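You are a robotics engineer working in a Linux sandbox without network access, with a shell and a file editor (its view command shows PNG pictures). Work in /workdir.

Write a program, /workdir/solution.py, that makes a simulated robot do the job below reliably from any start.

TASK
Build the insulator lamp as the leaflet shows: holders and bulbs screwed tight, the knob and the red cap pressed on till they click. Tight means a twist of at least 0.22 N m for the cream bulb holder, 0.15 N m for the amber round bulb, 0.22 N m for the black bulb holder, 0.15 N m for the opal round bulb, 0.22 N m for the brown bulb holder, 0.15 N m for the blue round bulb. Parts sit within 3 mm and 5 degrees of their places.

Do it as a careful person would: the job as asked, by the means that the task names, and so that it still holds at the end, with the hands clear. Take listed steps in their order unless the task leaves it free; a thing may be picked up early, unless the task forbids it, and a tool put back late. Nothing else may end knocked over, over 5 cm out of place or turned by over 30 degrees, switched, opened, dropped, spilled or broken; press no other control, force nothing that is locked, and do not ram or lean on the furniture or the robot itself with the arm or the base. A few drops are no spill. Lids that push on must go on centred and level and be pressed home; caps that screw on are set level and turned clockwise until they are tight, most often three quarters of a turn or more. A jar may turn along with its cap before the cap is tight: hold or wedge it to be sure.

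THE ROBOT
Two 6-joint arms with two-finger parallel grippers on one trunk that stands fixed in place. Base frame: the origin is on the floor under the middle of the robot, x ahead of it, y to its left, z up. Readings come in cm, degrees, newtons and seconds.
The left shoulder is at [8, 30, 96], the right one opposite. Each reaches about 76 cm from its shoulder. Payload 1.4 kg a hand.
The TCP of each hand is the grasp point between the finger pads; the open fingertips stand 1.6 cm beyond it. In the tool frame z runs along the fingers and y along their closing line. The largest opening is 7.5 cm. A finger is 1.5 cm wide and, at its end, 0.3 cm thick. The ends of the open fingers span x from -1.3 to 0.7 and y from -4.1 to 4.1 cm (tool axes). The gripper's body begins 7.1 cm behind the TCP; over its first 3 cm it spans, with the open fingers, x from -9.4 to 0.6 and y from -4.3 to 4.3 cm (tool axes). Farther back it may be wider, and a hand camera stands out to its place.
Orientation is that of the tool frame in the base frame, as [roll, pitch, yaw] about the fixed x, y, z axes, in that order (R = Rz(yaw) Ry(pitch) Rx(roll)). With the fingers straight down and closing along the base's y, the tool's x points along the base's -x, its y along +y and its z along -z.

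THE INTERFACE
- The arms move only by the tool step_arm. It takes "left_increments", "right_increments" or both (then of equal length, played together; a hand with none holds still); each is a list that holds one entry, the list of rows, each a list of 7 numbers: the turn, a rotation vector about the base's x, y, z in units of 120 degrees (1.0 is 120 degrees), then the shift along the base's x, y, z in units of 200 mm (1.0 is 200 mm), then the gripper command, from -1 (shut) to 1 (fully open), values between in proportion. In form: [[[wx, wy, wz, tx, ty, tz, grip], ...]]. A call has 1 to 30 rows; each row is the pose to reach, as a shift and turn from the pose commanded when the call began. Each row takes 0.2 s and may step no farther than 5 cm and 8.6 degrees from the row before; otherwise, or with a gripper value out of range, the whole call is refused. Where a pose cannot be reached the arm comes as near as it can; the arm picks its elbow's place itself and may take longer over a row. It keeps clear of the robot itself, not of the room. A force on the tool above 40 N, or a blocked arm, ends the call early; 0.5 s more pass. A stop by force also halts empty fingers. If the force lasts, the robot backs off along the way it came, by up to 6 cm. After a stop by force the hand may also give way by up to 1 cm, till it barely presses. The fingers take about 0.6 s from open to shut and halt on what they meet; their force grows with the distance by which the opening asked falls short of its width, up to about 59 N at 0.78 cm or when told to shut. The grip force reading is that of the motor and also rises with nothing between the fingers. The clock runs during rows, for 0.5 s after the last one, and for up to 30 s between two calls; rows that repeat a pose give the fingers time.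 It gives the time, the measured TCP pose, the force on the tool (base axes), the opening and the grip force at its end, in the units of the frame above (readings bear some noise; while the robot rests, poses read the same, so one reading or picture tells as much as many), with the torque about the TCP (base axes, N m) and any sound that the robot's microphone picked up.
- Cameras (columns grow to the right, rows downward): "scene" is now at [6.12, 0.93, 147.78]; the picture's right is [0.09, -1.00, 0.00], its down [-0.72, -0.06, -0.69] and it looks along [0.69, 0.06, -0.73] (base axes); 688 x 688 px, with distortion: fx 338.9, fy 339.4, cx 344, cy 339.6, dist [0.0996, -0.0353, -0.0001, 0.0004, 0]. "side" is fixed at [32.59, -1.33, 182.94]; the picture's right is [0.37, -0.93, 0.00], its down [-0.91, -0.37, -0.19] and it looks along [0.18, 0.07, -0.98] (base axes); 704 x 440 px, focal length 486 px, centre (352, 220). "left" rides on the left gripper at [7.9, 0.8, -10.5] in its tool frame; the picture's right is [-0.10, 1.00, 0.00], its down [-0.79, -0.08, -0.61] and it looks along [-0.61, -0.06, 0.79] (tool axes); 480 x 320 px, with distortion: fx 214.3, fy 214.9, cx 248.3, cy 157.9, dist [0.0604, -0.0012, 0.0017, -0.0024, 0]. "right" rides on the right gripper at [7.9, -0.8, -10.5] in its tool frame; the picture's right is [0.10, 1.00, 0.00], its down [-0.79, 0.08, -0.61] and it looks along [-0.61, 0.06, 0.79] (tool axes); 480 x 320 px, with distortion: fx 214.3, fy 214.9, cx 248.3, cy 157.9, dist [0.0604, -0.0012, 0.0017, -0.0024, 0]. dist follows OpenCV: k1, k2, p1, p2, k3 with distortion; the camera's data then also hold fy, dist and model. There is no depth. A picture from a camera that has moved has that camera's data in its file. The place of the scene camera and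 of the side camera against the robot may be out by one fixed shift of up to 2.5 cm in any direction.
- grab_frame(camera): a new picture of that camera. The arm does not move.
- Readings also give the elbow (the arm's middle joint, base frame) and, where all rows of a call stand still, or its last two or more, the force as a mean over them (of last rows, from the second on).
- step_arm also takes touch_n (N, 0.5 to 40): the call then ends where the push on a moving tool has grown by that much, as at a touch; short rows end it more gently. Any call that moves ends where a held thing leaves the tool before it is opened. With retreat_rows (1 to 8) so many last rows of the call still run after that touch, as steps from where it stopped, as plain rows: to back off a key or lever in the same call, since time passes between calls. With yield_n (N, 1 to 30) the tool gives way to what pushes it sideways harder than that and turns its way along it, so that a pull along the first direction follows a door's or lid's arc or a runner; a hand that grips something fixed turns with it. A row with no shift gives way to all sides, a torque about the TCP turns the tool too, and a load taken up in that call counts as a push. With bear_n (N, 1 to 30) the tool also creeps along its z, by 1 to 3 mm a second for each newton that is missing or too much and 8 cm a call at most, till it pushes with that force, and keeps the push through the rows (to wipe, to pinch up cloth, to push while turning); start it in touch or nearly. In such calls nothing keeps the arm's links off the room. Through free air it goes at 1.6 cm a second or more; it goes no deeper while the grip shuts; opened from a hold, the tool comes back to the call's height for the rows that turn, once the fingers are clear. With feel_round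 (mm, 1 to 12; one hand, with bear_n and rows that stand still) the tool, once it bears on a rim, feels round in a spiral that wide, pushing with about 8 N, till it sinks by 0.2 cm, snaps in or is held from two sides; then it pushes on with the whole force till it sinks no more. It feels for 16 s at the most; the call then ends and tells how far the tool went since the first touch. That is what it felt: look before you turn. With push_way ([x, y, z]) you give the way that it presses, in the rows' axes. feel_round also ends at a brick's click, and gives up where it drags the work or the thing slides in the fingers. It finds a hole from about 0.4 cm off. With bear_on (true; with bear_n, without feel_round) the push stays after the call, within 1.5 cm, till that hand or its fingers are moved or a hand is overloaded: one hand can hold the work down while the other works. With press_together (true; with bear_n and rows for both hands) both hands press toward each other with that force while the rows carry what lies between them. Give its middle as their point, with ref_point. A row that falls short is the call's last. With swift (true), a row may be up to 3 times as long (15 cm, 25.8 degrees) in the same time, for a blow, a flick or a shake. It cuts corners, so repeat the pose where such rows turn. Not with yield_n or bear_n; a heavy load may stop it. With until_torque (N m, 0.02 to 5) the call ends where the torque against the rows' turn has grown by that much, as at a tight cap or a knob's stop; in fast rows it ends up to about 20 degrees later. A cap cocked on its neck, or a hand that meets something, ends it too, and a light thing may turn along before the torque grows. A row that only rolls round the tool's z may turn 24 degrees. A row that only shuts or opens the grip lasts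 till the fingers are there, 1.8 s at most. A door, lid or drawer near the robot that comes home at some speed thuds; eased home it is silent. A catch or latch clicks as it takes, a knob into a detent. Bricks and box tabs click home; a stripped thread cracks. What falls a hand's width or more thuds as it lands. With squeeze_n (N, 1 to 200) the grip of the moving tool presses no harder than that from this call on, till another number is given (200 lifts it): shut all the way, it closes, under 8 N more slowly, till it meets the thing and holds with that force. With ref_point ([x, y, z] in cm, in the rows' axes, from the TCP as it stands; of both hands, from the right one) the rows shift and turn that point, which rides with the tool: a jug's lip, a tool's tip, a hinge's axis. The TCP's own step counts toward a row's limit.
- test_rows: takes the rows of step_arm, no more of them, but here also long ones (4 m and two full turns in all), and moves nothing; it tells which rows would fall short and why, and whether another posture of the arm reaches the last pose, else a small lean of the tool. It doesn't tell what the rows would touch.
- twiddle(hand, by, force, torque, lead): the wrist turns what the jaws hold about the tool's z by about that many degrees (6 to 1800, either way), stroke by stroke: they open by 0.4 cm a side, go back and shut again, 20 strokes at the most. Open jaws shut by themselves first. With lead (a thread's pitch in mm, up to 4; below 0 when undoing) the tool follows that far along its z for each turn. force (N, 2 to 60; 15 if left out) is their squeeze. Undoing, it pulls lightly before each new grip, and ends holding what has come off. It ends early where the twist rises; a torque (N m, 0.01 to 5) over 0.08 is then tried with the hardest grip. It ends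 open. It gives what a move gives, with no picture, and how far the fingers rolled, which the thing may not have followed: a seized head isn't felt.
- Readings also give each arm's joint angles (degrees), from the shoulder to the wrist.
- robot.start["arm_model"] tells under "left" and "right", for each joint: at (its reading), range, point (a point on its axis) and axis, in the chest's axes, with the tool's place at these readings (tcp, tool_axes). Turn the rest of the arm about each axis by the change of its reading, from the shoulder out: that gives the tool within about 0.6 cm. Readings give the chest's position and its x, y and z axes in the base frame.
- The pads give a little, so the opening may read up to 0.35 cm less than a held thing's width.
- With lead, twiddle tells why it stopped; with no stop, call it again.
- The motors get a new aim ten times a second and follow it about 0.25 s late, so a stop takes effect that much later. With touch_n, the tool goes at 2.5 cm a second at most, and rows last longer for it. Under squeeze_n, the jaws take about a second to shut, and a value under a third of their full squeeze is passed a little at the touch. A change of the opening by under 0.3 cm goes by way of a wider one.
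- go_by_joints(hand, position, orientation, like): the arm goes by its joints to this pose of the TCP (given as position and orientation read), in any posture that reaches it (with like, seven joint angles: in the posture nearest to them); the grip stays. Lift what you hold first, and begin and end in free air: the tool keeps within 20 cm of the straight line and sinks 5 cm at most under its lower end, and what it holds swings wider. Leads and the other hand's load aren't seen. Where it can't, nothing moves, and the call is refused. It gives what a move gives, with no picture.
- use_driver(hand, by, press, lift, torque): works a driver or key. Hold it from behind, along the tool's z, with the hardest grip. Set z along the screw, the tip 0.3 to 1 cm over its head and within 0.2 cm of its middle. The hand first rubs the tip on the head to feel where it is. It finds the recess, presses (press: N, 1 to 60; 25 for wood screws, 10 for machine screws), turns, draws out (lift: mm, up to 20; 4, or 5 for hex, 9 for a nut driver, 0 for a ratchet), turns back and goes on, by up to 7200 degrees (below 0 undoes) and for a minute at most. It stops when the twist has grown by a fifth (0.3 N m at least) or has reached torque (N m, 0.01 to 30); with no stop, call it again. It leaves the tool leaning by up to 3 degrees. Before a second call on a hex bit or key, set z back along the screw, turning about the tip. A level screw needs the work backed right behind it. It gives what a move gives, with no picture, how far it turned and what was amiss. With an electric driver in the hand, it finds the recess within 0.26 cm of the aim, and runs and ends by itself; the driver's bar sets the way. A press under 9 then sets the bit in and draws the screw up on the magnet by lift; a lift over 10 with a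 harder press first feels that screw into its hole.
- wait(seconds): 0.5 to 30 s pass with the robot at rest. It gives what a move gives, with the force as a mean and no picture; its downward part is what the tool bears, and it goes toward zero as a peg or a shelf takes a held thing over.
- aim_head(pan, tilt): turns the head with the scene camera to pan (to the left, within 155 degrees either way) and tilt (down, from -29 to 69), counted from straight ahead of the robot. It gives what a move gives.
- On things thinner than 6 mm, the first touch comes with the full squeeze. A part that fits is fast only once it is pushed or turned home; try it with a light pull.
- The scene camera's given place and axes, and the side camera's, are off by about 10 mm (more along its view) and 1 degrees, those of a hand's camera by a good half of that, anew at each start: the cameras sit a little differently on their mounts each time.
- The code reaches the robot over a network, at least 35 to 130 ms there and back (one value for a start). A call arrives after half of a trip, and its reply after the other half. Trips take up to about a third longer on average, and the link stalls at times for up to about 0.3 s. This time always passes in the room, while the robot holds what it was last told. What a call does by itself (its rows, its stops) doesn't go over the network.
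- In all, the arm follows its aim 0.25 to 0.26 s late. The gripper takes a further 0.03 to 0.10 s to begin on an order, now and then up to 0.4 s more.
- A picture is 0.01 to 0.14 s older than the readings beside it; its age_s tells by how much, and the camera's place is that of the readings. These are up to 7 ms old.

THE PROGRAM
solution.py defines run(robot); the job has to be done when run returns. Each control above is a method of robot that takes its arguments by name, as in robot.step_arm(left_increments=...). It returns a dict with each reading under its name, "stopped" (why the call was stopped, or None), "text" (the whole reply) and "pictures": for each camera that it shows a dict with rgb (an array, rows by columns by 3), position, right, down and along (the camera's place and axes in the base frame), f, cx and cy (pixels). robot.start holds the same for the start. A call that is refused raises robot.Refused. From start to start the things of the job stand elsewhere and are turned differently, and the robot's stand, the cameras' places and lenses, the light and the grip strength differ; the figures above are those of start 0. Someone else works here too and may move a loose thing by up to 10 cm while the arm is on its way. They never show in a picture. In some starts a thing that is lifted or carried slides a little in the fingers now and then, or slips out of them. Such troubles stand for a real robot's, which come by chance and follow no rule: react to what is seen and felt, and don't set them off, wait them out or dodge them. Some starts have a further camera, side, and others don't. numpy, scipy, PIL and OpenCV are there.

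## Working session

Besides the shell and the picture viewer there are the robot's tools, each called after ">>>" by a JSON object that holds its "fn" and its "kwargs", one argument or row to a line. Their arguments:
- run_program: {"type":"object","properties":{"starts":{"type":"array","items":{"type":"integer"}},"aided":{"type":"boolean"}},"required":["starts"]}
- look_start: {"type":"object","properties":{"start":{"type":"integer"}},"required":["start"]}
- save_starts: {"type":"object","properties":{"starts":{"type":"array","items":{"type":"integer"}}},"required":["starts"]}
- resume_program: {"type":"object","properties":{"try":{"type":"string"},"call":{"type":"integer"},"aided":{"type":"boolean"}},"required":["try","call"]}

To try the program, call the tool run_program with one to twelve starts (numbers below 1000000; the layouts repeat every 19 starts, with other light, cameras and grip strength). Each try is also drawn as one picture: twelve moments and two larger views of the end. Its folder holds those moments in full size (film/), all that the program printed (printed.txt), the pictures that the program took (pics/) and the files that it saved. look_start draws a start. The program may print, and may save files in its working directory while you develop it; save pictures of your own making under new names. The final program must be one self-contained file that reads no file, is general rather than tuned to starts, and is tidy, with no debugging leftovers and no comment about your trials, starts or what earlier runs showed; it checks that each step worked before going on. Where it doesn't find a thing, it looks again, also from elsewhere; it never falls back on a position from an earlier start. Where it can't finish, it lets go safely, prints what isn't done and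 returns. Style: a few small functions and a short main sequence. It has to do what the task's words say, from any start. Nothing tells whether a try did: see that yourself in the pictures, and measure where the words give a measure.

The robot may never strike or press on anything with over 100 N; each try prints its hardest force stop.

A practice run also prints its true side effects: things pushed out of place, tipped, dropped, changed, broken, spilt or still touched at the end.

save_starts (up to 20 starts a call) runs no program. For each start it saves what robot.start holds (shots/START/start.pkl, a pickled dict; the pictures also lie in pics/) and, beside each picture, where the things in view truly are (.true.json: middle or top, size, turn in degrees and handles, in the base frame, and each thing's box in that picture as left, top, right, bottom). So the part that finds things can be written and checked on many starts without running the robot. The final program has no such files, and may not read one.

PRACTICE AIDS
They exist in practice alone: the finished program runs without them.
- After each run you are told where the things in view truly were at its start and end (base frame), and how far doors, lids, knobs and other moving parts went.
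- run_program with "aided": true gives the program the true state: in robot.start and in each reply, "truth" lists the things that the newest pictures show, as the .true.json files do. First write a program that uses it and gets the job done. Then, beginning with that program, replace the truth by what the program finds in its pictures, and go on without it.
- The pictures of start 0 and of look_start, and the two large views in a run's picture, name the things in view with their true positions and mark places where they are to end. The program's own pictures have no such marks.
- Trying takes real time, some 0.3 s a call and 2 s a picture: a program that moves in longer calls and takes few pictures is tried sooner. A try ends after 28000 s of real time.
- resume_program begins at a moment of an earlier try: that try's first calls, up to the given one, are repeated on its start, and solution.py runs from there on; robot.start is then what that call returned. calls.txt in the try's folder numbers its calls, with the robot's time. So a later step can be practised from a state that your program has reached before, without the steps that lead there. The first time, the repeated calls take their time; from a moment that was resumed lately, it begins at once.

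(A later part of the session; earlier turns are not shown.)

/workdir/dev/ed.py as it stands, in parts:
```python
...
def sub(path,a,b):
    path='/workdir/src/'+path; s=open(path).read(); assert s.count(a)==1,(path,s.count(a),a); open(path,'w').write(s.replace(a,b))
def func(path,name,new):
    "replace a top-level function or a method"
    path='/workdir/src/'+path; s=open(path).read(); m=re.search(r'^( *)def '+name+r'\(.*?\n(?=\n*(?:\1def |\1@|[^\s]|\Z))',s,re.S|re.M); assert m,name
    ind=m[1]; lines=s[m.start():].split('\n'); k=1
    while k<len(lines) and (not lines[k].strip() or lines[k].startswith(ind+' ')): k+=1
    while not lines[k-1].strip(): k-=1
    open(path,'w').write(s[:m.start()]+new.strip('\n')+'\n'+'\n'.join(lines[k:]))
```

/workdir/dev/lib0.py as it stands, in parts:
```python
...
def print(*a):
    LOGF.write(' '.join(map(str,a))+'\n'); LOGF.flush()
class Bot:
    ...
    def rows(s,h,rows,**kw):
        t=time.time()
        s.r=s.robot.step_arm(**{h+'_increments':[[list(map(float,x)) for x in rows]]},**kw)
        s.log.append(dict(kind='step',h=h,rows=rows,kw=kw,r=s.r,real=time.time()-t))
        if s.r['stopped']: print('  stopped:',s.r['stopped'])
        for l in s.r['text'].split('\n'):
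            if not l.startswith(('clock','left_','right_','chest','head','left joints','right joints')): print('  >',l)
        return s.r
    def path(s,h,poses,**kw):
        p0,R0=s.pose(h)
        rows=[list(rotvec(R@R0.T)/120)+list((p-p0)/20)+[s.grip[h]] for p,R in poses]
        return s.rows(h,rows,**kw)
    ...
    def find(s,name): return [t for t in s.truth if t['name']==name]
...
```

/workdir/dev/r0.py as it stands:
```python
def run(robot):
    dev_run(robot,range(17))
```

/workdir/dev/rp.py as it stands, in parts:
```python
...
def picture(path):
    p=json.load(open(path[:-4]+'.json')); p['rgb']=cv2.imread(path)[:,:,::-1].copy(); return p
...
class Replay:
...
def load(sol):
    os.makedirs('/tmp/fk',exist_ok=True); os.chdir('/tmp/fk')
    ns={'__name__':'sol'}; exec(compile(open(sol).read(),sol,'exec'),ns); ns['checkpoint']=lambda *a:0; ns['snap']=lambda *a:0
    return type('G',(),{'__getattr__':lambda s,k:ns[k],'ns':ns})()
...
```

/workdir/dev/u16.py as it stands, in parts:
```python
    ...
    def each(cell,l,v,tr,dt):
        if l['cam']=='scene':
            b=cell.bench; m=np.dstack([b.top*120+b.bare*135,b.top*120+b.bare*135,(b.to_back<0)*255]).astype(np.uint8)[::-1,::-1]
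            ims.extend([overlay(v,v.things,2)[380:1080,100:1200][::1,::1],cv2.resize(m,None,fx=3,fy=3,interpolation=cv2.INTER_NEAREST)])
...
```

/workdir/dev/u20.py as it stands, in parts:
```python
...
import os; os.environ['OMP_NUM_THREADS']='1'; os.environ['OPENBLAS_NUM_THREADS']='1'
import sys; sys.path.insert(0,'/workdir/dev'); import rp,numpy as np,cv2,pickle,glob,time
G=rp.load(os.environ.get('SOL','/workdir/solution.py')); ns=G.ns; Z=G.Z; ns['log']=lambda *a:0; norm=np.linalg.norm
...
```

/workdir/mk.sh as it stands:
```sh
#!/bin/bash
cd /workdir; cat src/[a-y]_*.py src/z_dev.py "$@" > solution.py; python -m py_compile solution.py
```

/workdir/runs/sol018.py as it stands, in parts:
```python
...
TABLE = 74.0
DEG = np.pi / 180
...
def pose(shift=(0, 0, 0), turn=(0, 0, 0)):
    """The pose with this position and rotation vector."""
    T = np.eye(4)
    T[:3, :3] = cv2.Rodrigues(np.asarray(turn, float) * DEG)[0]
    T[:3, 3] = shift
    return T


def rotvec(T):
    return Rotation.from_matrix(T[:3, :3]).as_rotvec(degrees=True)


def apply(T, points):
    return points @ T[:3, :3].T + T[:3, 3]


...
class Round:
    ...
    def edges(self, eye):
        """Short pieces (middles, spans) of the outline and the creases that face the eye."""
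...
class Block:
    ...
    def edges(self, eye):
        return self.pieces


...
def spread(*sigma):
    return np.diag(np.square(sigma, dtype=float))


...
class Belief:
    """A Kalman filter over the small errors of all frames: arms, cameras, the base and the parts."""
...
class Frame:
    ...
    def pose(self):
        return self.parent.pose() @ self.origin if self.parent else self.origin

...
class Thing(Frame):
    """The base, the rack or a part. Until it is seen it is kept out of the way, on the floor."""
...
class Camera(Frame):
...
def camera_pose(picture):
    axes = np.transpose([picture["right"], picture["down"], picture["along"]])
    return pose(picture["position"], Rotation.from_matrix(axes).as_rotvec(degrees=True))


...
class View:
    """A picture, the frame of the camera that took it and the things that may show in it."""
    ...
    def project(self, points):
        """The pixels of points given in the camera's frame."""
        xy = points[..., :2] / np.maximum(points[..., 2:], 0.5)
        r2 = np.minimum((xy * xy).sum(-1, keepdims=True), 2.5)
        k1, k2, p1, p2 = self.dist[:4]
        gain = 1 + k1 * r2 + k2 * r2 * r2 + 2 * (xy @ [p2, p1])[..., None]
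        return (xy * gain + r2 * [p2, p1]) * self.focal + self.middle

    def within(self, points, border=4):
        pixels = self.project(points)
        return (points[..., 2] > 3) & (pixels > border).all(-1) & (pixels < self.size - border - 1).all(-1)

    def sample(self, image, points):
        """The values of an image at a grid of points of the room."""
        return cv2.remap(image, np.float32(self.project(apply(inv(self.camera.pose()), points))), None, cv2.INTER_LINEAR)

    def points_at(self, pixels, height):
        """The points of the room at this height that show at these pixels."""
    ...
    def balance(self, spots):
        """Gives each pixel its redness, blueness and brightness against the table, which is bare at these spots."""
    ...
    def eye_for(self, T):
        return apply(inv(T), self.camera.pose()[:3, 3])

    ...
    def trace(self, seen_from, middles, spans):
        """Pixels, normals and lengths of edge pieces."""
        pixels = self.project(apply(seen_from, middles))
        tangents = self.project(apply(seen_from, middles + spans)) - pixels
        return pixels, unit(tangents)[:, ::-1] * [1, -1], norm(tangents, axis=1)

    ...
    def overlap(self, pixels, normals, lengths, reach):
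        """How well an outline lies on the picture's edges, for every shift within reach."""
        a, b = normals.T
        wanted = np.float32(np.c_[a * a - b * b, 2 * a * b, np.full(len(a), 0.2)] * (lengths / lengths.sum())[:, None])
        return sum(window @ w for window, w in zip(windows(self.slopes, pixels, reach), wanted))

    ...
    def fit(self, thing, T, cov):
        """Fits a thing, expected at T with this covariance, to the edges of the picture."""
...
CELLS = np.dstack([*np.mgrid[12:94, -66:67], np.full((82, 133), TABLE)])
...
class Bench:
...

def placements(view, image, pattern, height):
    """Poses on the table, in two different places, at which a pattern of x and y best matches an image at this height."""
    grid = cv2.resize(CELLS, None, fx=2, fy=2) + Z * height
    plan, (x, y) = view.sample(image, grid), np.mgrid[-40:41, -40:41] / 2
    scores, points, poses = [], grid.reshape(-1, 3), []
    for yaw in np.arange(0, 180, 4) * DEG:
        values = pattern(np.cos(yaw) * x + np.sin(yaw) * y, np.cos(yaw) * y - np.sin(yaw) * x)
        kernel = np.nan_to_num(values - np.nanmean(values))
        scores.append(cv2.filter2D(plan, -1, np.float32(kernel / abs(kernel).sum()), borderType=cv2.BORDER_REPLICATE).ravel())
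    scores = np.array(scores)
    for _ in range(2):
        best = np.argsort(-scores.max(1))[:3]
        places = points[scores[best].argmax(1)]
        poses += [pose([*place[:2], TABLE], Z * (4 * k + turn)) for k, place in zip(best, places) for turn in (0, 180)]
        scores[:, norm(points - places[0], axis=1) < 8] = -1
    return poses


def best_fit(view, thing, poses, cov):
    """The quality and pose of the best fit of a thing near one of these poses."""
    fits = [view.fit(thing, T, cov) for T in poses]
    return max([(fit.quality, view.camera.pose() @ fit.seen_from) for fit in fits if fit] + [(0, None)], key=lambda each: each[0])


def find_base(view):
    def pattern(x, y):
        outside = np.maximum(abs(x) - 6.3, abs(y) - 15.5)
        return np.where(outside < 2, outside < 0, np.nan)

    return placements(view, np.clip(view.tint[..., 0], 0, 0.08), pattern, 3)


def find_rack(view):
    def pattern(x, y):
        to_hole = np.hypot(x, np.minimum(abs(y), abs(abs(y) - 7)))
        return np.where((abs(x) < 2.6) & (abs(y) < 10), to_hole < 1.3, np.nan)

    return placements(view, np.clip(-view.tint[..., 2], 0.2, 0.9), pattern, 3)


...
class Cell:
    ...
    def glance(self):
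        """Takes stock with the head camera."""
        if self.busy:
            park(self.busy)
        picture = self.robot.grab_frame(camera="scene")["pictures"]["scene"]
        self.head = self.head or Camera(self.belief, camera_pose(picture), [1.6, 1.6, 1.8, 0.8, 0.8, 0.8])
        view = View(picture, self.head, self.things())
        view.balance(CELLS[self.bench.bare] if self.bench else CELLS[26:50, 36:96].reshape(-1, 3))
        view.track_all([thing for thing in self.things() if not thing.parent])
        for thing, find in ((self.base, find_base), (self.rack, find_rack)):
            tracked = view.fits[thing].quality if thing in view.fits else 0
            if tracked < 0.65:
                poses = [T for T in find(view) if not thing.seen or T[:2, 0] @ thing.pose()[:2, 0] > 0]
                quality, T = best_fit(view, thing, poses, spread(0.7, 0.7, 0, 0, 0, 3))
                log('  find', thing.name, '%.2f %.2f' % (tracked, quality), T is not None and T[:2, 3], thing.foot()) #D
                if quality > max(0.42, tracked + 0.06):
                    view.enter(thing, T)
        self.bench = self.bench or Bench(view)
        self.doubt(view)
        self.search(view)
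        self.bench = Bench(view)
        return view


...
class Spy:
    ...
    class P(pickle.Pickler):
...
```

```bash
cd /workdir && cat dev/ed.py && cat > /tmp/e.py <<'E'
import sys; sys.path.insert(0,'/workdir/dev')
from ed import *
func('c_find','placements','''def placements(view, thing, image, pattern):
    """Likely poses of the base or the rack: a pattern of x and y in an image gives rough places, and edges the rest."""
    grid = cv2.resize(CELLS, None, fx=2, fy=2) + 3 * Z
    plan, (x, y), score = view.sample(image, grid), np.mgrid[-40:41, -40:41] / 2, -np.inf
    for yaw in np.arange(0, 180, 6) * DEG:
        values = pattern(np.cos(yaw) * x + np.sin(yaw) * y, np.cos(yaw) * y - np.sin(yaw) * x)
        kernel = np.nan_to_num(values - np.nanmean(values))
        score = np.maximum(score, cv2.filter2D(plan, -1, np.float32(kernel / abs(kernel).sum()), borderType=cv2.BORDER_REPLICATE))
    poses = []
    for _ in range(3):
        place = grid.reshape(-1, 3)[score.argmax()] - 3 * Z
        score[norm(grid - place, axis=2) < 10] = -1
        found = sorted([slid(view, thing, pose(place, Z * yaw), 36) for yaw in range(0, 180, 4)], key=lambda each: -each[0])
        poses += [slid(view, thing, T @ pose(turn=Z * turn), 6)[1] for _, T in found[:3] for turn in (0, 180)]
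    return poses


def slid(view, thing, T, reach):
    """Slides a thing over the table, by up to reach pixels, to where its outline lies best on edges; tells how well."""
    seen_from = inv(view.camera.pose()) @ T
    middles, spans = (each[::3] for each in thing.shape.edges(view.eye_for(T)))
    shown = view.within(apply(seen_from, middles), 0)
    if shown.mean() < 0.5:
        return 0, T
    score = view.overlap(*view.trace(seen_from, middles[shown], spans[shown]), reach)
    shift = np.array(np.unravel_index(score.argmax(), score.shape))[::-1] - reach
    height = 2 * thing.shape.centre[2] * Z
    point = view.points_at(view.project(apply(seen_from, height[None])) + shift, TABLE + height[2])[0]
    return score.max(), pose(point - height - T[:3, 3]) @ T
''')
sub('c_find','placements(view, np.clip(view.tint[..., 0], 0, 0.08), pattern, 3)','placements(view, base, np.clip(view.tint[..., 0], 0, 0.08), pattern)')
sub('c_find','placements(view, np.clip(-view.tint[..., 2], 0.2, 0.9), pattern, 3)','placements(view, rack, np.clip(-view.tint[..., 2], 0.2, 0.9), pattern)')
sub('c_find','def find_base(view):','def find_base(view, base):')
sub('c_find','def find_rack(view):','def find_rack(view, rack):')
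sub('g_cell','for T in find(view) if','for T in find(view, thing) if')
E
python /tmp/e.py && ./mk.sh dev/r0.py && cp solution.py /tmp/new.py && cat > dev/u22.py <<'E'
"base finder check on recorded scene pictures: old against new"
import sys,time; sys.path.insert(0,'/workdir/dev')
from rp import *
G0=load('/workdir/runs/sol018.py'); G=load(sys.argv[1]); 
for run in sorted(glob.glob('/workdir/runs/01[468]_start*'))[int(sys.argv[2])::2]:
    R=Replay(run); ns=[t[0] for t in R.T if t[1]=='grab_frame' and t[2]['camera']=='scene']
    for n in sorted({ns[0],ns[len(ns)//2]}):
        p=picture(R.files[n]); B=G.Belief(); line=''
        view=G.View(p,G.Camera(B,G.camera_pose(p),[1]*6),[]); view.balance(G.CELLS[26:50,36:96].reshape(-1,3))
        for name,solids in (('base',G.BASE),('rack',G.RACK)):
            th=G.Thing(B,name,solids); t0=time.time()
            q,T=G.best_fit(view,th,getattr(G,'find_'+name)(view,th),G.spread(.7,.7,0,0,0,3)); t1=time.time()
            q0,T0=G.best_fit(view,th,getattr(G0,'find_'+name)(view),G.spread(.7,.7,0,0,0,3))
            line+=' | %s old %.2f new %.2f %s %s %4.0f %.1fs'%(name,q0,q,'WORSE' if q<q0-.03 else 'better' if q>q0+.03 else '',T[:2,3],G.rotvec(T)[2],t1-t0)
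        print(run[-12:],n,line,flush=True)
E
export OMP_NUM_THREADS=1 OPENBLAS_NUM_THREADS=1; (timeout 550 python dev/u22.py /tmp/new.py 0 > /tmp/u22a.txt 2>&1 & timeout 550 python dev/u22.py /tmp/new.py 1 > /tmp/u22b.txt 2>&1; wait); sort /tmp/u22a.txt /tmp/u22b.txt
```

```text
import re
def sub(path,a,b):
    path='/workdir/src/'+path; s=open(path).read(); assert s.count(a)==1,(path,s.count(a),a); open(path,'w').write(s.replace(a,b))
def func(path,name,new):
    "replace a top-level function or a method"
    path='/workdir/src/'+path; s=open(path).read(); m=re.search(r'^( *)def '+name+r'\(.*?\n(?=\n*(?:\1def |\1@|[^\s]|\Z))',s,re.S|re.M); assert m,name
    ind=m[1]; lines=s[m.start():].split('\n'); k=1
    while k<len(lines) and (not lines[k].strip() or lines[k].startswith(ind+' ')): k+=1
    while not lines[k-1].strip(): k-=1
    open(path,'w').write(s[:m.start()]+new.strip('\n')+'\n'+'\n'.join(lines[k:]))
                                        ~~~~^^^^^
                                        ~~~~^^^^^
    G=load(sys.argv[1]);
    G=load(sys.argv[1]);
    ns={'__name__':'sol'}; exec(compile(open(sol).read(),sol,'exec'),ns); ns['checkpoint']=lambda *a:0; ns['snap']=lambda *a:0
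    ns={'__name__':'sol'}; exec(compile(open(sol).read(),sol,'exec'),ns); ns['checkpoint']=lambda *a:0; ns['snap']=lambda *a:0
  File "/workdir/dev/rp.py", line 31, in load
  File "/workdir/dev/rp.py", line 31, in load
  File "/workdir/dev/u22.py", line 4, in <module>
  File "/workdir/dev/u22.py", line 4, in <module>
FileNotFoundError: [Errno 2] No such file or directory: '/tmp/new.py'
FileNotFoundError: [Errno 2] No such file or directory: '/tmp/new.py'
Traceback (most recent call last):
Traceback (most recent call last):Traceback (most recent call last):
  File "/tmp/e.py", line 3, in <module>
    func('c_find','placements','''def placements(view, thing, image, pattern):
    ~~~~^^^^^^^^^^^^^^^^^^^^^^^^^^^^^^^^^^^^^^^^^^^^^^^^^^^^^^^^^^^^^^^^^^^^^^
  File "/workdir/dev/ed.py", line 6, in func
    path='/workdir/src/'+path; s=open(path).read(); m=re.search(r'^( *)def '+name+r'\(.*?\n(?=\n*(?:\1def |\1@|[^\s]|\Z))',s,re.S|re.M); assert m,name
                                 ~~~~^^^^^^
FileNotFoundError: [Errno 2] No such file or directory: '/workdir/src/c_find'
```

```bash
cd /workdir && cp -r src src_018 && sed -i "s#path='/workdir/src/'+path;#path='/workdir/src/'+path.removesuffix('.py')+'.py';#" dev/ed.py && python /tmp/e.py && ./mk.sh dev/r0.py && cp solution.py /tmp/new.py && export OMP_NUM_THREADS=1 OPENBLAS_NUM_THREADS=1; (timeout 550 python dev/u22.py /tmp/new.py 0 > /tmp/u22a.txt 2>&1 & timeout 550 python dev/u22.py /tmp/new.py 1 > /tmp/u22b.txt 2>&1; wait); sort /tmp/u22a.txt /tmp/u22b.txt | cut -c2-
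```

```text
                            ~~~~~~~~~~~~^^^^^^^^^^^^^^^^^^^^^^^^^^^^^^^^^^^^^^^^^
                            ~~~~~~~~~~~~^^^^^^^^^^^^^^^^^^^^^^^^^^^^^^^^^^^^^^^^^
                         ~~~~~~~~~~~^^^^^^^^^^^^^
                         ~~~~~~~~~~~^^^^^^^^^^^^^
          ~~~~~~~~~^^^^^^^^^^^^^^^^^^^^^^^^^^^^^^^^^^^^^^^^^^^^^^^^^^^^^^^^^^^^^^^^^^^^^^^^^^^^^^^^^^^^^^^^^^^^^^^^^
          ~~~~~~~~~^^^^^^^^^^^^^^^^^^^^^^^^^^^^^^^^^^^^^^^^^^^^^^^^^^^^^^^^^^^^^^^^^^^^^^^^^^^^^^^^^^^^^^^^^^^^^^^^^
   plan, (x, y), score = view.sample(image, grid), np.mgrid[-40:41, -40:41] / 2, -np.inf
   plan, (x, y), score = view.sample(image, grid), np.mgrid[-40:41, -40:41] / 2, -np.inf
   q,T=G.best_fit(view,base,G.placements(view,np.float32(c(view.tint)),pattern,3),G.spread(.7,.7,0,0,0,3)); out.append((q,T))
   q,T=G.best_fit(view,base,G.placements(view,np.float32(c(view.tint)),pattern,3),G.spread(.7,.7,0,0,0,3)); out.append((q,T))
   return cv2.remap(image, np.float32(self.project(apply(inv(self.camera.pose()), points))), None, cv2.INTER_LINEAR)
   return cv2.remap(image, np.float32(self.project(apply(inv(self.camera.pose()), points))), None, cv2.INTER_LINEAR)
 File "/tmp/new.py", line 474, in sample
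 File "/tmp/new.py", line 474, in sample
 File "/tmp/new.py", line 727, in placements
 File "/tmp/new.py", line 727, in placements
 File "/workdir/dev/u22.py", line 17, in <module>
 File "/workdir/dev/u22.py", line 17, in <module>
  - Expected Ptr<cv::UMat> for argument 'src'
  - Expected Ptr<cv::UMat> for argument 'src'
  - src is not a numpy array, neither a scalar
  - src is not a numpy array, neither a scalar
 Overload resolution failed:
 Overload resolution failed:
raceback (most recent call last):
raceback (most recent call last):
v2.error: OpenCV(4.12.0) :-1: error: (-5:Bad argument) in function 'remap'
v2.error: OpenCV(4.12.0) :-1: error: (-5:Bad argument) in function 'remap'
```

```bash
cd /workdir && cat > dev/u22.py <<'E'
"base finder check on recorded scene pictures: old against new"
import sys,time; sys.path.insert(0,'/workdir/dev')
from rp import *
G0=load('/workdir/runs/sol018.py'); G=load(sys.argv[1]); 
for run in sorted(glob.glob('/workdir/runs/01[468]_start*'))[int(sys.argv[2])::2]:
    R=Replay(run); ns=[t[0] for t in R.T if t[1]=='grab_frame' and t[2]['camera']=='scene']
    for n in sorted({ns[0],ns[len(ns)//2]}):
        p=picture(R.files[n]); B=G.Belief(); line=''
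        view=G.View(p,G.Camera(B,G.camera_pose(p),[1]*6),[]); view.balance(G.CELLS[26:50,36:96].reshape(-1,3))
        for name,solids in (('base',G.BASE),('rack',G.RACK)):
            th=G.Thing(B,name,solids); t0=time.time()
            q,T=G.best_fit(view,th,getattr(G,'find_'+name)(view,th),G.spread(.7,.7,0,0,0,3)); t1=time.time()
            q0,T0=G.best_fit(view,th,getattr(G0,'find_'+name)(view),G.spread(.7,.7,0,0,0,3))
            line+=' | %s old %.2f new %.2f %s %s %4.0f %.1fs'%(name,q0,q,'WORSE' if q<q0-.03 else 'better' if q>q0+.03 else '',T[:2,3],G.rotvec(T)[2],t1-t0)
        print(run[-12:],n,line,flush=True)
E
export OMP_NUM_THREADS=1 OPENBLAS_NUM_THREADS=1; (timeout 550 python dev/u22.py /tmp/new.py 0 > /tmp/u22a.txt 2>&1 & timeout 550 python dev/u22.py /tmp/new.py 1 > /tmp/u22b.txt 2>&1; wait); sort /tmp/u22a.txt /tmp/u22b.txt | cut -c2-
```

```text
014_start29 185  | base old 0.40 new 0.68 better [41.04 19.31]    4 0.7s | rack old 0.73 new 0.73  [ 43.06 -13.23] -179 0.4s
014_start29 4  | base old 0.72 new 0.72  [41.03 19.32]    3 0.7s | rack old 0.72 new 0.72  [ 43.05 -13.23] -180 0.4s
014_start30 4  | base old 0.70 new 0.70  [52.34  9.23]   -0 0.8s | rack old 0.74 new 0.74  [ 51.93 -20.47]   -1 0.4s
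014_start30 454  | base old 0.54 new 0.54  [52.35  9.03]   -1 0.6s | rack old 0.75 new 0.75  [ 51.94 -20.47]  179 0.4s
014_start31 4  | base old 0.61 new 0.61  [54.77  3.66]   -2 0.7s | rack old 0.62 new 0.62  [ 50.82 -25.45]   -7 0.4s
014_start31 931  | base old 0.52 new 0.52  [54.77  3.46]   -2 0.7s | rack old 0.62 new 0.62  [ 50.83 -25.46]   -7 0.4s
014_start32 362  | base old 0.65 new 0.65  [59.82  6.39]   -0 0.6s | rack old 0.70 new 0.70  [ 59.64 -23.1 ]   -0 0.4s
014_start32 4  | base old 0.75 new 0.75  [59.8   6.45]    0 0.6s | rack old 0.69 new 0.69  [ 59.63 -23.09]  180 0.4s
014_start33 289  | base old 0.79 new 0.79  [55.23 -6.38]   -2 0.7s | rack old 0.71 new 0.71  [ 52.3 -34.5]  179 0.4s
014_start33 4  | base old 0.82 new 0.82  [55.22 -6.42]   -2 0.7s | rack old 0.70 new 0.70  [ 52.3  -34.48]   -1 0.5s
014_start34 273  | base old 0.36 new 0.67 better [56.41 -1.04]    9 0.7s | rack old 0.67 new 0.67  [ 52.26 -31.13]  180 0.4s
014_start34 4  | base old 0.73 new 0.73  [56.41 -1.06]    9 0.7s | rack old 0.67 new 0.67  [ 52.25 -31.13]   -0 0.4s
014_start35 333  | base old 0.80 new 0.80  [54.9  -0.54]    2 0.7s | rack old 0.63 new 0.63  [ 54.46 -28.59]  179 0.4s
014_start35 4  | base old 0.82 new 0.82  [54.9  -0.56]    2 0.7s | rack old 0.64 new 0.64  [ 54.46 -28.63]  179 0.4s
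014_start36 363  | base old 0.59 new 0.59  [50.47 12.94]    1 0.7s | rack old 0.79 new 0.79  [ 45.59 -19.6 ]   -3 0.4s
014_start36 4  | base old 0.81 new 0.81  [50.46 12.91]    1 0.6s | rack old 0.79 new 0.79  [ 45.59 -19.6 ]  177 0.4s
014_start37 4  | base old 0.87 new 0.87  [51.31  8.56]  180 0.7s | rack old 0.75 new 0.75  [ 53.   -19.42]   18 0.4s
014_start37 68  | base old 0.84 new 0.84  [51.29  8.56]  180 0.7s | rack old 0.76 new 0.76  [ 53.   -19.42]   18 0.4s
014_start38 283  | base old 0.68 new 0.69  [64.69 10.14]   -0 0.6s | rack old 0.67 new 0.67  [ 64.22 -19.58]  179 0.4s
014_start38 4  | base old 0.72 new 0.72  [64.72 10.13]   -0 0.7s | rack old 0.66 new 0.66  [ 64.24 -19.55]  179 0.4s
016_start39 394  | base old 0.31 new 0.49 better [49.15 -0.3 ] -179 0.7s | rack old 0.70 new 0.71  [ 43.72 -28.17]    0 0.4s
016_start39 4  | base old 0.71 new 0.71  [49.22 -0.19] -179 0.7s | rack old 0.71 new 0.71  [ 43.71 -28.17] -180 0.4s
016_start40 4  | base old 0.72 new 0.72  [56.95 12.57]   -3 0.6s | rack old 0.74 new 0.74  [ 54.13 -18.01] -179 0.4s
016_start40 618  | base old 0.46 new 0.58 better [56.93 12.42]   -3 0.7s | rack old 0.73 new 0.74  [ 54.13 -18.  ] -179 0.4s
016_start41 334  | base old 0.59 new 0.60  [48.82 10.6 ]   -1 1.2s | rack old 0.71 new 0.71  [ 48.23 -19.09]  179 0.7s
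016_start41 4  | base old 0.62 new 0.62  [48.79 10.8 ]   -1 0.7s | rack old 0.68 new 0.68  [ 48.22 -19.09]   -1 0.6s
016_start42 226  | base old 0.69 new 0.69  [48.29 11.55]   -7 0.6s | rack old 0.66 new 0.66  [ 48.31 -19.44]  180 0.4s
016_start42 4  | base old 0.71 new 0.72  [48.3  11.65]   -7 0.7s | rack old 0.67 new 0.67  [ 48.31 -19.45]  180 0.4s
016_start43 4  | base old 0.83 new 0.83  [55.7   1.12]   -1 0.6s | rack old 0.74 new 0.74  [ 56.28 -29.46]   -0 0.4s
016_start43 806  | base old 0.45 new 0.52 better [55.59  1.11]  179 0.7s | rack old 0.68 new 0.68  [ 56.21 -29.44]   -1 0.4s
016_start44 4  | base old 0.72 new 0.72  [69.07 10.29]  -15 0.7s | rack old 0.77 new 0.77  [ 64.67 -19.6 ] -179 0.4s
016_start44 636  | base old 0.55 new 0.55  [68.95  9.93]  -15 0.6s | rack old 0.75 new 0.75  [ 64.65 -19.63]    1 0.4s
016_start45 4  | base old 0.82 new 0.83  [53.28 -3.04]   -4 0.8s | rack old 0.66 new 0.66  [ 55.23 -31.51] -179 0.4s
016_start45 849  | base old 0.56 new 0.48 WORSE [51.42 -2.8 ]   -4 0.6s | rack old 0.69 new 0.70  [ 55.19 -31.52] -179 0.4s
016_start46 4  | base old 0.75 new 0.75  [58.58 13.53]   -0 0.6s | rack old 0.71 new 0.71  [ 58.26 -16.22]  180 0.4s
016_start46 956  | base old 0.48 new 0.50  [58.56 13.22]   -0 0.6s | rack old 0.64 new 0.64  [ 58.8  -16.04] -179 0.4s
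016_start49 4  | base old 0.85 new 0.85  [53.23  9.38]   -0 0.6s | rack old 0.72 new 0.72  [ 52.83 -20.  ]   -0 0.4s
016_start49 893  | base old 0.57 new 0.58  [53.21  9.4 ]  180 0.7s | rack old 0.63 new 0.63  [ 52.84 -19.97] -180 0.4s
016_start50 4  | base old 0.61 new 0.61  [53.94  5.86]   -1 0.7s | rack old 0.59 new 0.59  [ 50.54 -23.33]  174 0.4s
016_start50 734  | base old 0.46 new 0.49 better [49.98  9.  ]    4 0.7s | rack old 0.58 new 0.58  [ 50.54 -23.34]  174 0.5s
016_start51 4  | base old 0.51 new 0.52  [60.41  4.92]   -0 0.7s | rack old 0.52 new 0.60 better [58.3 -0.5] -180 0.4s
016_start51 544  | base old 0.44 new 0.44  [55.75  6.24]   -1 0.6s | rack old 0.51 new 0.51  [ 60.44 -24.97]  179 0.4s
016_start57 4  | base old 0.79 new 0.80  [65.83  8.33]    0 0.6s | rack old 0.68 new 0.68  [ 65.74 -21.24] -180 0.4s
016_start57 480  | base old 0.56 new 0.56  [65.79  8.22]    0 0.6s | rack old 0.68 new 0.68  [ 65.74 -21.25] -180 0.4s
18_start133 1017  | base old 0.48 new 0.48  [93.31  5.99]  -88 0.6s | rack old 0.64 new 0.64  [ 64.63 -21.72]    1 0.4s
18_start133 4  | base old 0.35 new 0.49 better [81.47 15.21]    4 0.6s | rack old 0.63 new 0.63  [ 64.89 -22.06]  180 0.4s
18_start134 357  | base old 0.35 new 0.43 better [50.16 -3.47] -179 0.6s | rack old 0.45 new 0.45  [ 45.11 -31.32]    0 0.4s
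18_start134 4  | base old 0.45 new 0.44  [50.64 -3.09] -176 0.6s | rack old 0.44 new 0.45  [ 45.11 -31.31]    0 0.4s
18_start138 125  | base old 0.76 new 0.76  [59.09  0.12]   -1 0.6s | rack old 0.60 new 0.61  [56.79 -5.15]   -1 0.4s
18_start138 4  | base old 0.84 new 0.84  [59.08  0.12]   -1 0.6s | rack old 0.61 new 0.61  [ 59.87 -30.61]  180 0.4s
18_start139 1027  | base old 0.48 new 0.55 better [66.66 10.54]  -15 0.6s | rack old 0.62 new 0.62  [ 62.64 -19.47]    1 0.4s
18_start139 4  | base old 0.77 new 0.77  [66.79 10.86]  -14 0.6s | rack old 0.74 new 0.74  [ 62.42 -19.14]    1 0.4s
18_start141 213  | base old 0.48 new 0.81 better [59.35 15.3 ]  -26 0.7s | rack old 0.81 new 0.81  [ 59.28 -13.39]   -1 0.4s
18_start141 4  | base old 0.81 new 0.81  [59.75 15.88]   -0 0.6s | rack old 0.80 new 0.80  [ 59.27 -13.42]   -1 0.4s
18_start142 4  | base old 0.77 new 0.78  [45.21  0.52]   -2 0.6s | rack old 0.77 new 0.77  [ 44.2  -28.85]   -2 0.4s
18_start142 486  | base old 0.59 new 0.61  [45.22  0.91]   -2 0.7s | rack old 0.77 new 0.77  [ 44.2  -28.87]   -2 0.4s
18_start143 186  | base old 0.76 new 0.76  [40.01 19.21]  -16 0.6s | rack old 0.76 new 0.76  [ 41.1  -13.56]  179 0.4s
18_start143 4  | base old 0.74 new 0.74  [39.84 18.84]    2 0.6s | rack old 0.77 new 0.77  [ 41.11 -13.55]  179 0.4s
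18_start144 4  | base old 0.80 new 0.80  [51.44 12.53]    0 0.7s | rack old 0.76 new 0.76  [ 51.23 -16.56]    0 0.4s
18_start144 587  | base old 0.56 new 0.56  [51.47 12.62]   -0 0.6s | rack old 0.76 new 0.76  [ 51.22 -16.55]   -0 0.4s
18_start145 288  | base old 0.74 new 0.75  [55.29  5.71]  -24 0.6s | rack old 0.70 new 0.70  [ 52.31 -23.18]  176 0.4s
18_start145 4  | base old 0.79 new 0.79  [55.27  5.13]    0 0.6s | rack old 0.71 new 0.71  [ 52.31 -23.16]   -4 0.4s
18_start146 222  | base old 0.41 new 0.54 better [54.79  9.45] -177 0.6s | rack old 0.54 new 0.55  [52.76  4.31] -177 0.4s
18_start146 4  | base old 0.56 new 0.54  [60.3  5.3]   -0 0.7s | rack old 0.53 new 0.62 better [58.17 -0.11]   -0 0.4s
18_start148 4  | base old 0.74 new 0.74  [58.07 -0.22]   10 0.6s | rack old 0.67 new 0.67  [ 54.42 -30.34]    1 0.4s
18_start148 516  | base old 0.49 new 0.52 better [58.08 -0.55] -170 0.6s | rack old 0.67 new 0.67  [ 54.41 -30.33]    0 0.4s
18_start151 4  | base old 0.56 new 0.56  [51.45  8.86]  179 0.6s | rack old 0.71 new 0.71  [ 53.04 -18.41] -162 0.4s
18_start151 989  | base old 0.35 new 0.45 better [51.38  9.21]  179 0.7s | rack old 0.69 new 0.69  [ 52.9  -18.53] -163 0.5s
```

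```bash
cd /workdir && cat > /tmp/a.py <<'E'
import sys,time; sys.path.insert(0,'/workdir/dev')
from rp import *
G=load('/tmp/new.py'); rows=[]
for st in (133,134,146,151):
    R=Replay('/workdir/runs/018_start%d'%st); p=picture(R.files[4]); B=G.Belief()
    view=G.View(p,G.Camera(B,G.camera_pose(p),[1]*6),[]); view.balance(G.CELLS[26:50,36:96].reshape(-1,3))
    grid=cv2.resize(G.CELLS,None,fx=4,fy=4)+G.Z*3
    a=view.sample(np.clip(view.tint[...,0],0,.08),grid)/.08*255; b=view.sample(view.rgb,grid); c=view.sample(np.clip(view.tint[...,0]+.1,0,.3),grid)/.3*255
    rows.append(np.hstack([np.dstack([a]*3)[::-1,::-1],np.dstack([c]*3)[::-1,::-1],b[::-1,::-1,::-1]])[:250])
    print(view.camera.table_colour)
cv2.imwrite('/tmp/s.png',np.vstack(rows).clip(0,255).astype(np.uint8))
E
python /tmp/a.py
```

```text
[166.4  146.45 110.5 ]
[159.02 127.55  92.6 ]
[148.73 122.64  89.85]
[131.2  111.96  86.21]
```

View /tmp/s.png

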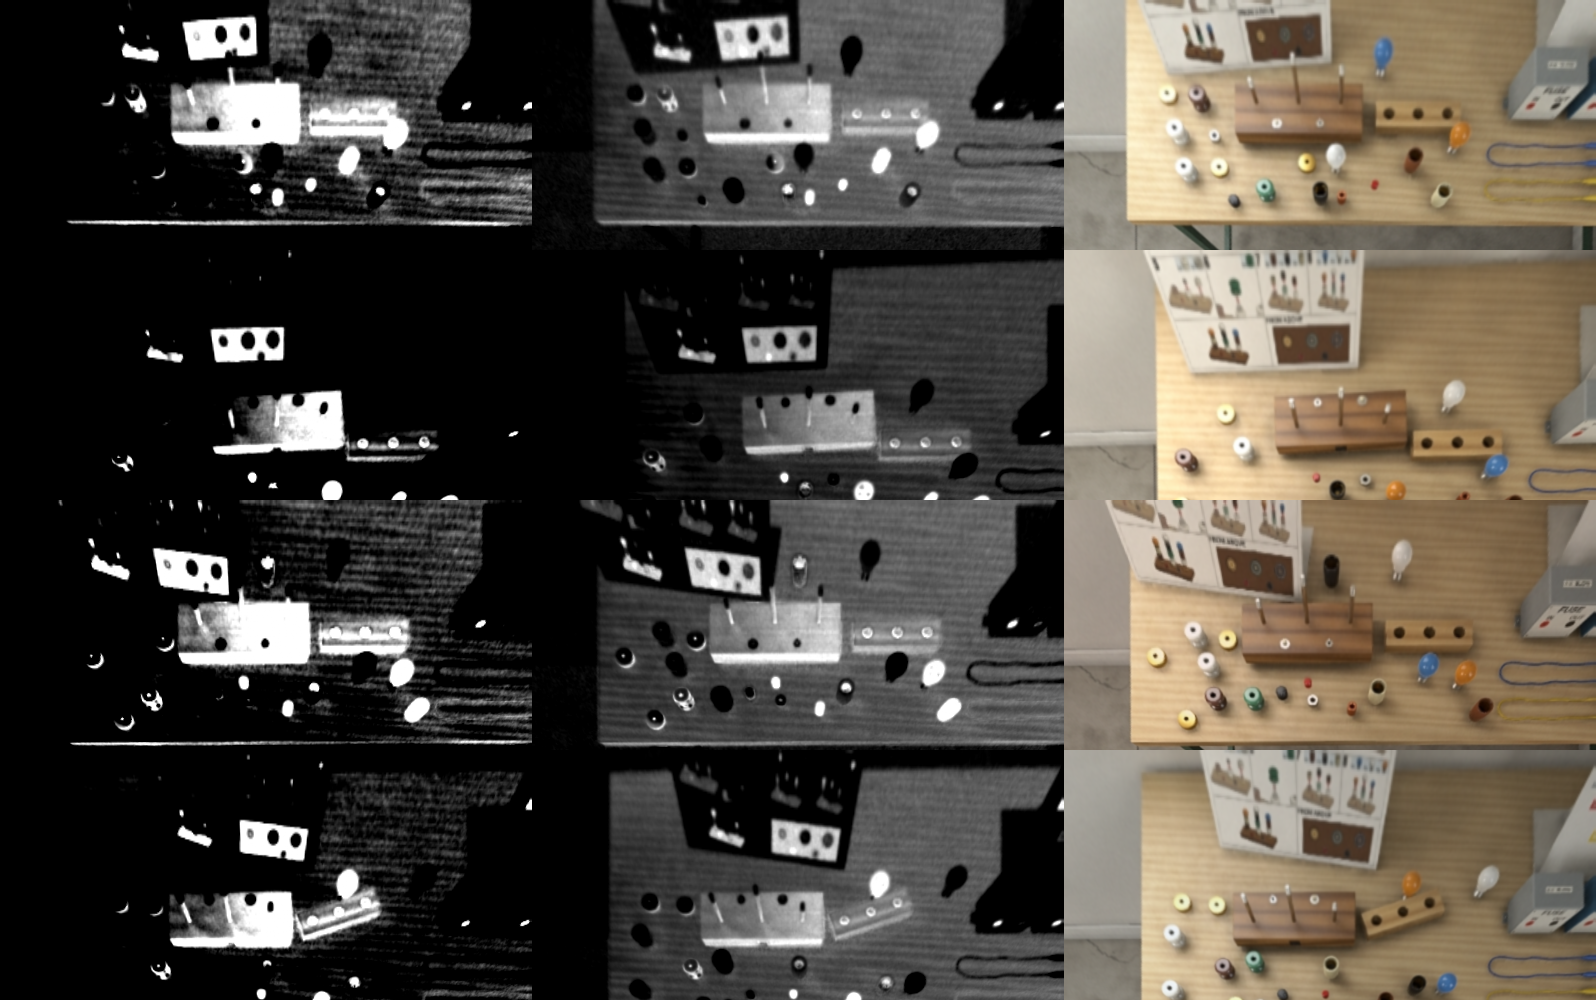

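```bash
cd /workdir && cat > /tmp/a.py <<'E'
import sys,time; sys.path.insert(0,'/workdir/dev')
from rp import *
G=load('/tmp/new.py'); rows=[]
def pattern(x, y):
    outside = np.maximum(abs(x) - 6.3, abs(y) - 15.5)
    return np.where(outside < 2, outside < 0, np.nan)
for st in (133,134,146,151):
    R=Replay('/workdir/runs/018_start%d'%st); p=picture(R.files[4]); B=G.Belief(); base=G.Thing(B,'base',G.BASE)
    view=G.View(p,G.Camera(B,G.camera_pose(p),[1]*6),[]); view.balance(G.CELLS[26:50,36:96].reshape(-1,3))
    print(st,[t['centre'] for t in R.start['truth'] if 'base' in t['name']])
    for T in G.placements(view,base,np.clip(view.tint[...,0],-.05,.1),pattern)[:8]:
        o=''
        for sz in (0,1.5):
            f=view.fit(base,T,G.spread(.7,.7,sz,sz/3,sz/3,3)); P=view.camera.pose()@f.seen_from; o+=' %.2f %s %4.0f |'%(f.quality,P[:3,3],G.rotvec(P)[2])
        print('  ',T[:2,3],G.rotvec(T)[2].round(),o)
E
python /tmp/a.py
```

```text
133 [[63.0, 10.0, 81.5]]
   [82.26 17.56] 0.0  0.36 [82.43 17.78 74.  ]   -1 | 0.37 [82.02 17.76 74.39]   -1 |
   [82.26 17.56] 180.0  0.40 [82.41 17.87 74.  ]  178 | 0.41 [81.85 17.77 74.53]  179 |
   [81.79 15.16] 4.0  0.49 [81.47 15.19 74.  ]    4 | 0.49 [81.63 15.18 73.86]    4 |
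   [81.79 15.16] -176.0  0.46 [81.49 15.15 74.  ] -176 | 0.46 [81.58 15.16 73.92] -176 |
   [82.24 18.57] 176.0  0.41 [82.45 19.49 74.  ]  178 | 0.42 [81.96 19.39 74.44]  178 |
   [82.24 18.57] -4.0  0.36 [82.47 19.44 74.  ]   -2 | 0.36 [82.13 19.37 74.31]   -2 |
   [82.14 17.04] 0.0  0.35 [82.44 17.23 74.  ]   -1 | 0.36 [82.62 17.26 73.83]   -1 |
   [82.14 17.04] 180.0  0.39 [82.5  17.04 74.  ]  179 | 0.40 [82.59 17.08 73.91]  179 |
134 [[48.3, -1.6, 81.5]]
   [50.6  -3.45] 0.0  0.40 [50.22 -3.42 74.  ]    2 | 0.61 [48.73 -2.56 76.67]    2 |
   [50.6  -3.45] 180.0  0.42 [50.22 -3.02 74.  ] -178 | 0.83 [48.61 -2.47 76.88] -178 |
   [50.26 -3.44] 4.0  0.40 [50.22 -3.42 74.  ]    2 | 0.61 [48.66 -2.54 76.78]    2 |
   [50.26 -3.44] -176.0  0.44 [50.62 -3.09 74.  ] -176 | 0.83 [48.58 -2.47 76.92] -178 |
   [45.99 -4.97] 176.0  0.33 [45.73 -5.06 74.  ]  178 | 0.34 [45.92 -5.15 73.63]  178 |
   [45.99 -4.97] -4.0  0.31 [46.01 -3.29 74.  ]   -3 | 0.38 [45.76 -3.29 74.23]   -2 |
   [68.3  10.71] 176.0  0.41 [68.25 10.64 74.  ]  177 | 0.41 [68.4  10.64 73.83]  177 |
   [68.3  10.71] -4.0  0.41 [68.21 10.63 74.  ]   -3 | 0.42 [68.3  10.64 73.9 ]   -3 |
146 [[58.0, 5.0, 81.5]]
   [74.28 21.34] 172.0  0.40 [74.59 21.36 74.  ]  172 | 0.40 [74.28 21.31 74.32]  172 |
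   [74.28 21.34] -8.0  0.43 [74.6  21.49 74.  ]   -8 | 0.43 [74.33 21.4  74.27]   -8 |
   [75.11 23.59] 168.0  0.42 [75.18 24.77 74.  ]  167 | 0.42 [74.97 24.69 74.2 ]  167 |
   [75.11 23.59] -12.0  0.37 [74.89 23.38 74.  ]  -13 | 0.37 [75.1  23.44 73.78]  -13 |
   [74.7 22. ] 176.0  0.38 [73.85 22.08 74.  ]  177 | 0.38 [74.48 22.31 73.3 ]  177 |
   [74.7 22. ] -4.0  0.36 [75.18 21.83 74.  ]   -4 | 0.36 [75.09 21.88 74.16]   -4 |
   [74.8  23.62] 172.0  0.45 [75.   24.02 74.  ]  172 | 0.45 [74.72 23.92 74.28]  172 |
   [74.8  23.62] -8.0  0.38 [74.96 23.7  74.  ]   -8 | 0.38 [75.03 23.68 73.91]   -8 |
151 [[51.1, 8.4, 81.5]]
   [51.21  8.81] 0.0  0.48 [51.39  9.32 74.  ]   -0 | 0.52 [51.56  9.29 73.66]   -0 |
   [51.21  8.81] 180.0  0.56 [51.45  8.86 74.  ]  179 | 0.84 [52.59  9.04 72.19]  180 |
   [50.89  9.59] 176.0  0.56 [51.44  8.88 74.  ]  179 | 0.83 [52.56  9.04 72.24]  180 |
   [50.89  9.59] -4.0  0.35 [50.85  9.36 74.  ]   -4 | 0.35 [50.49  9.34 74.06]   -4 |
   [50.89  8.79] 4.0  0.43 [50.74  9.18 74.  ]    3 | 0.44 [51.    9.19 73.57]    3 |
   [50.89  8.79] -176.0  0.48 [50.78  8.85 74.  ] -176 | 0.48 [51.21  8.92 73.36] -176 |
   [51.2   8.61] 0.0  0.48 [51.42  9.32 74.  ]   -0 | 0.53 [51.81  9.23 73.3 ]   -0 |
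   [51.2   8.61] 180.0  0.56 [51.45  8.86 74.  ]  179 | 0.84 [52.58  9.04 72.2 ]  180 |
```

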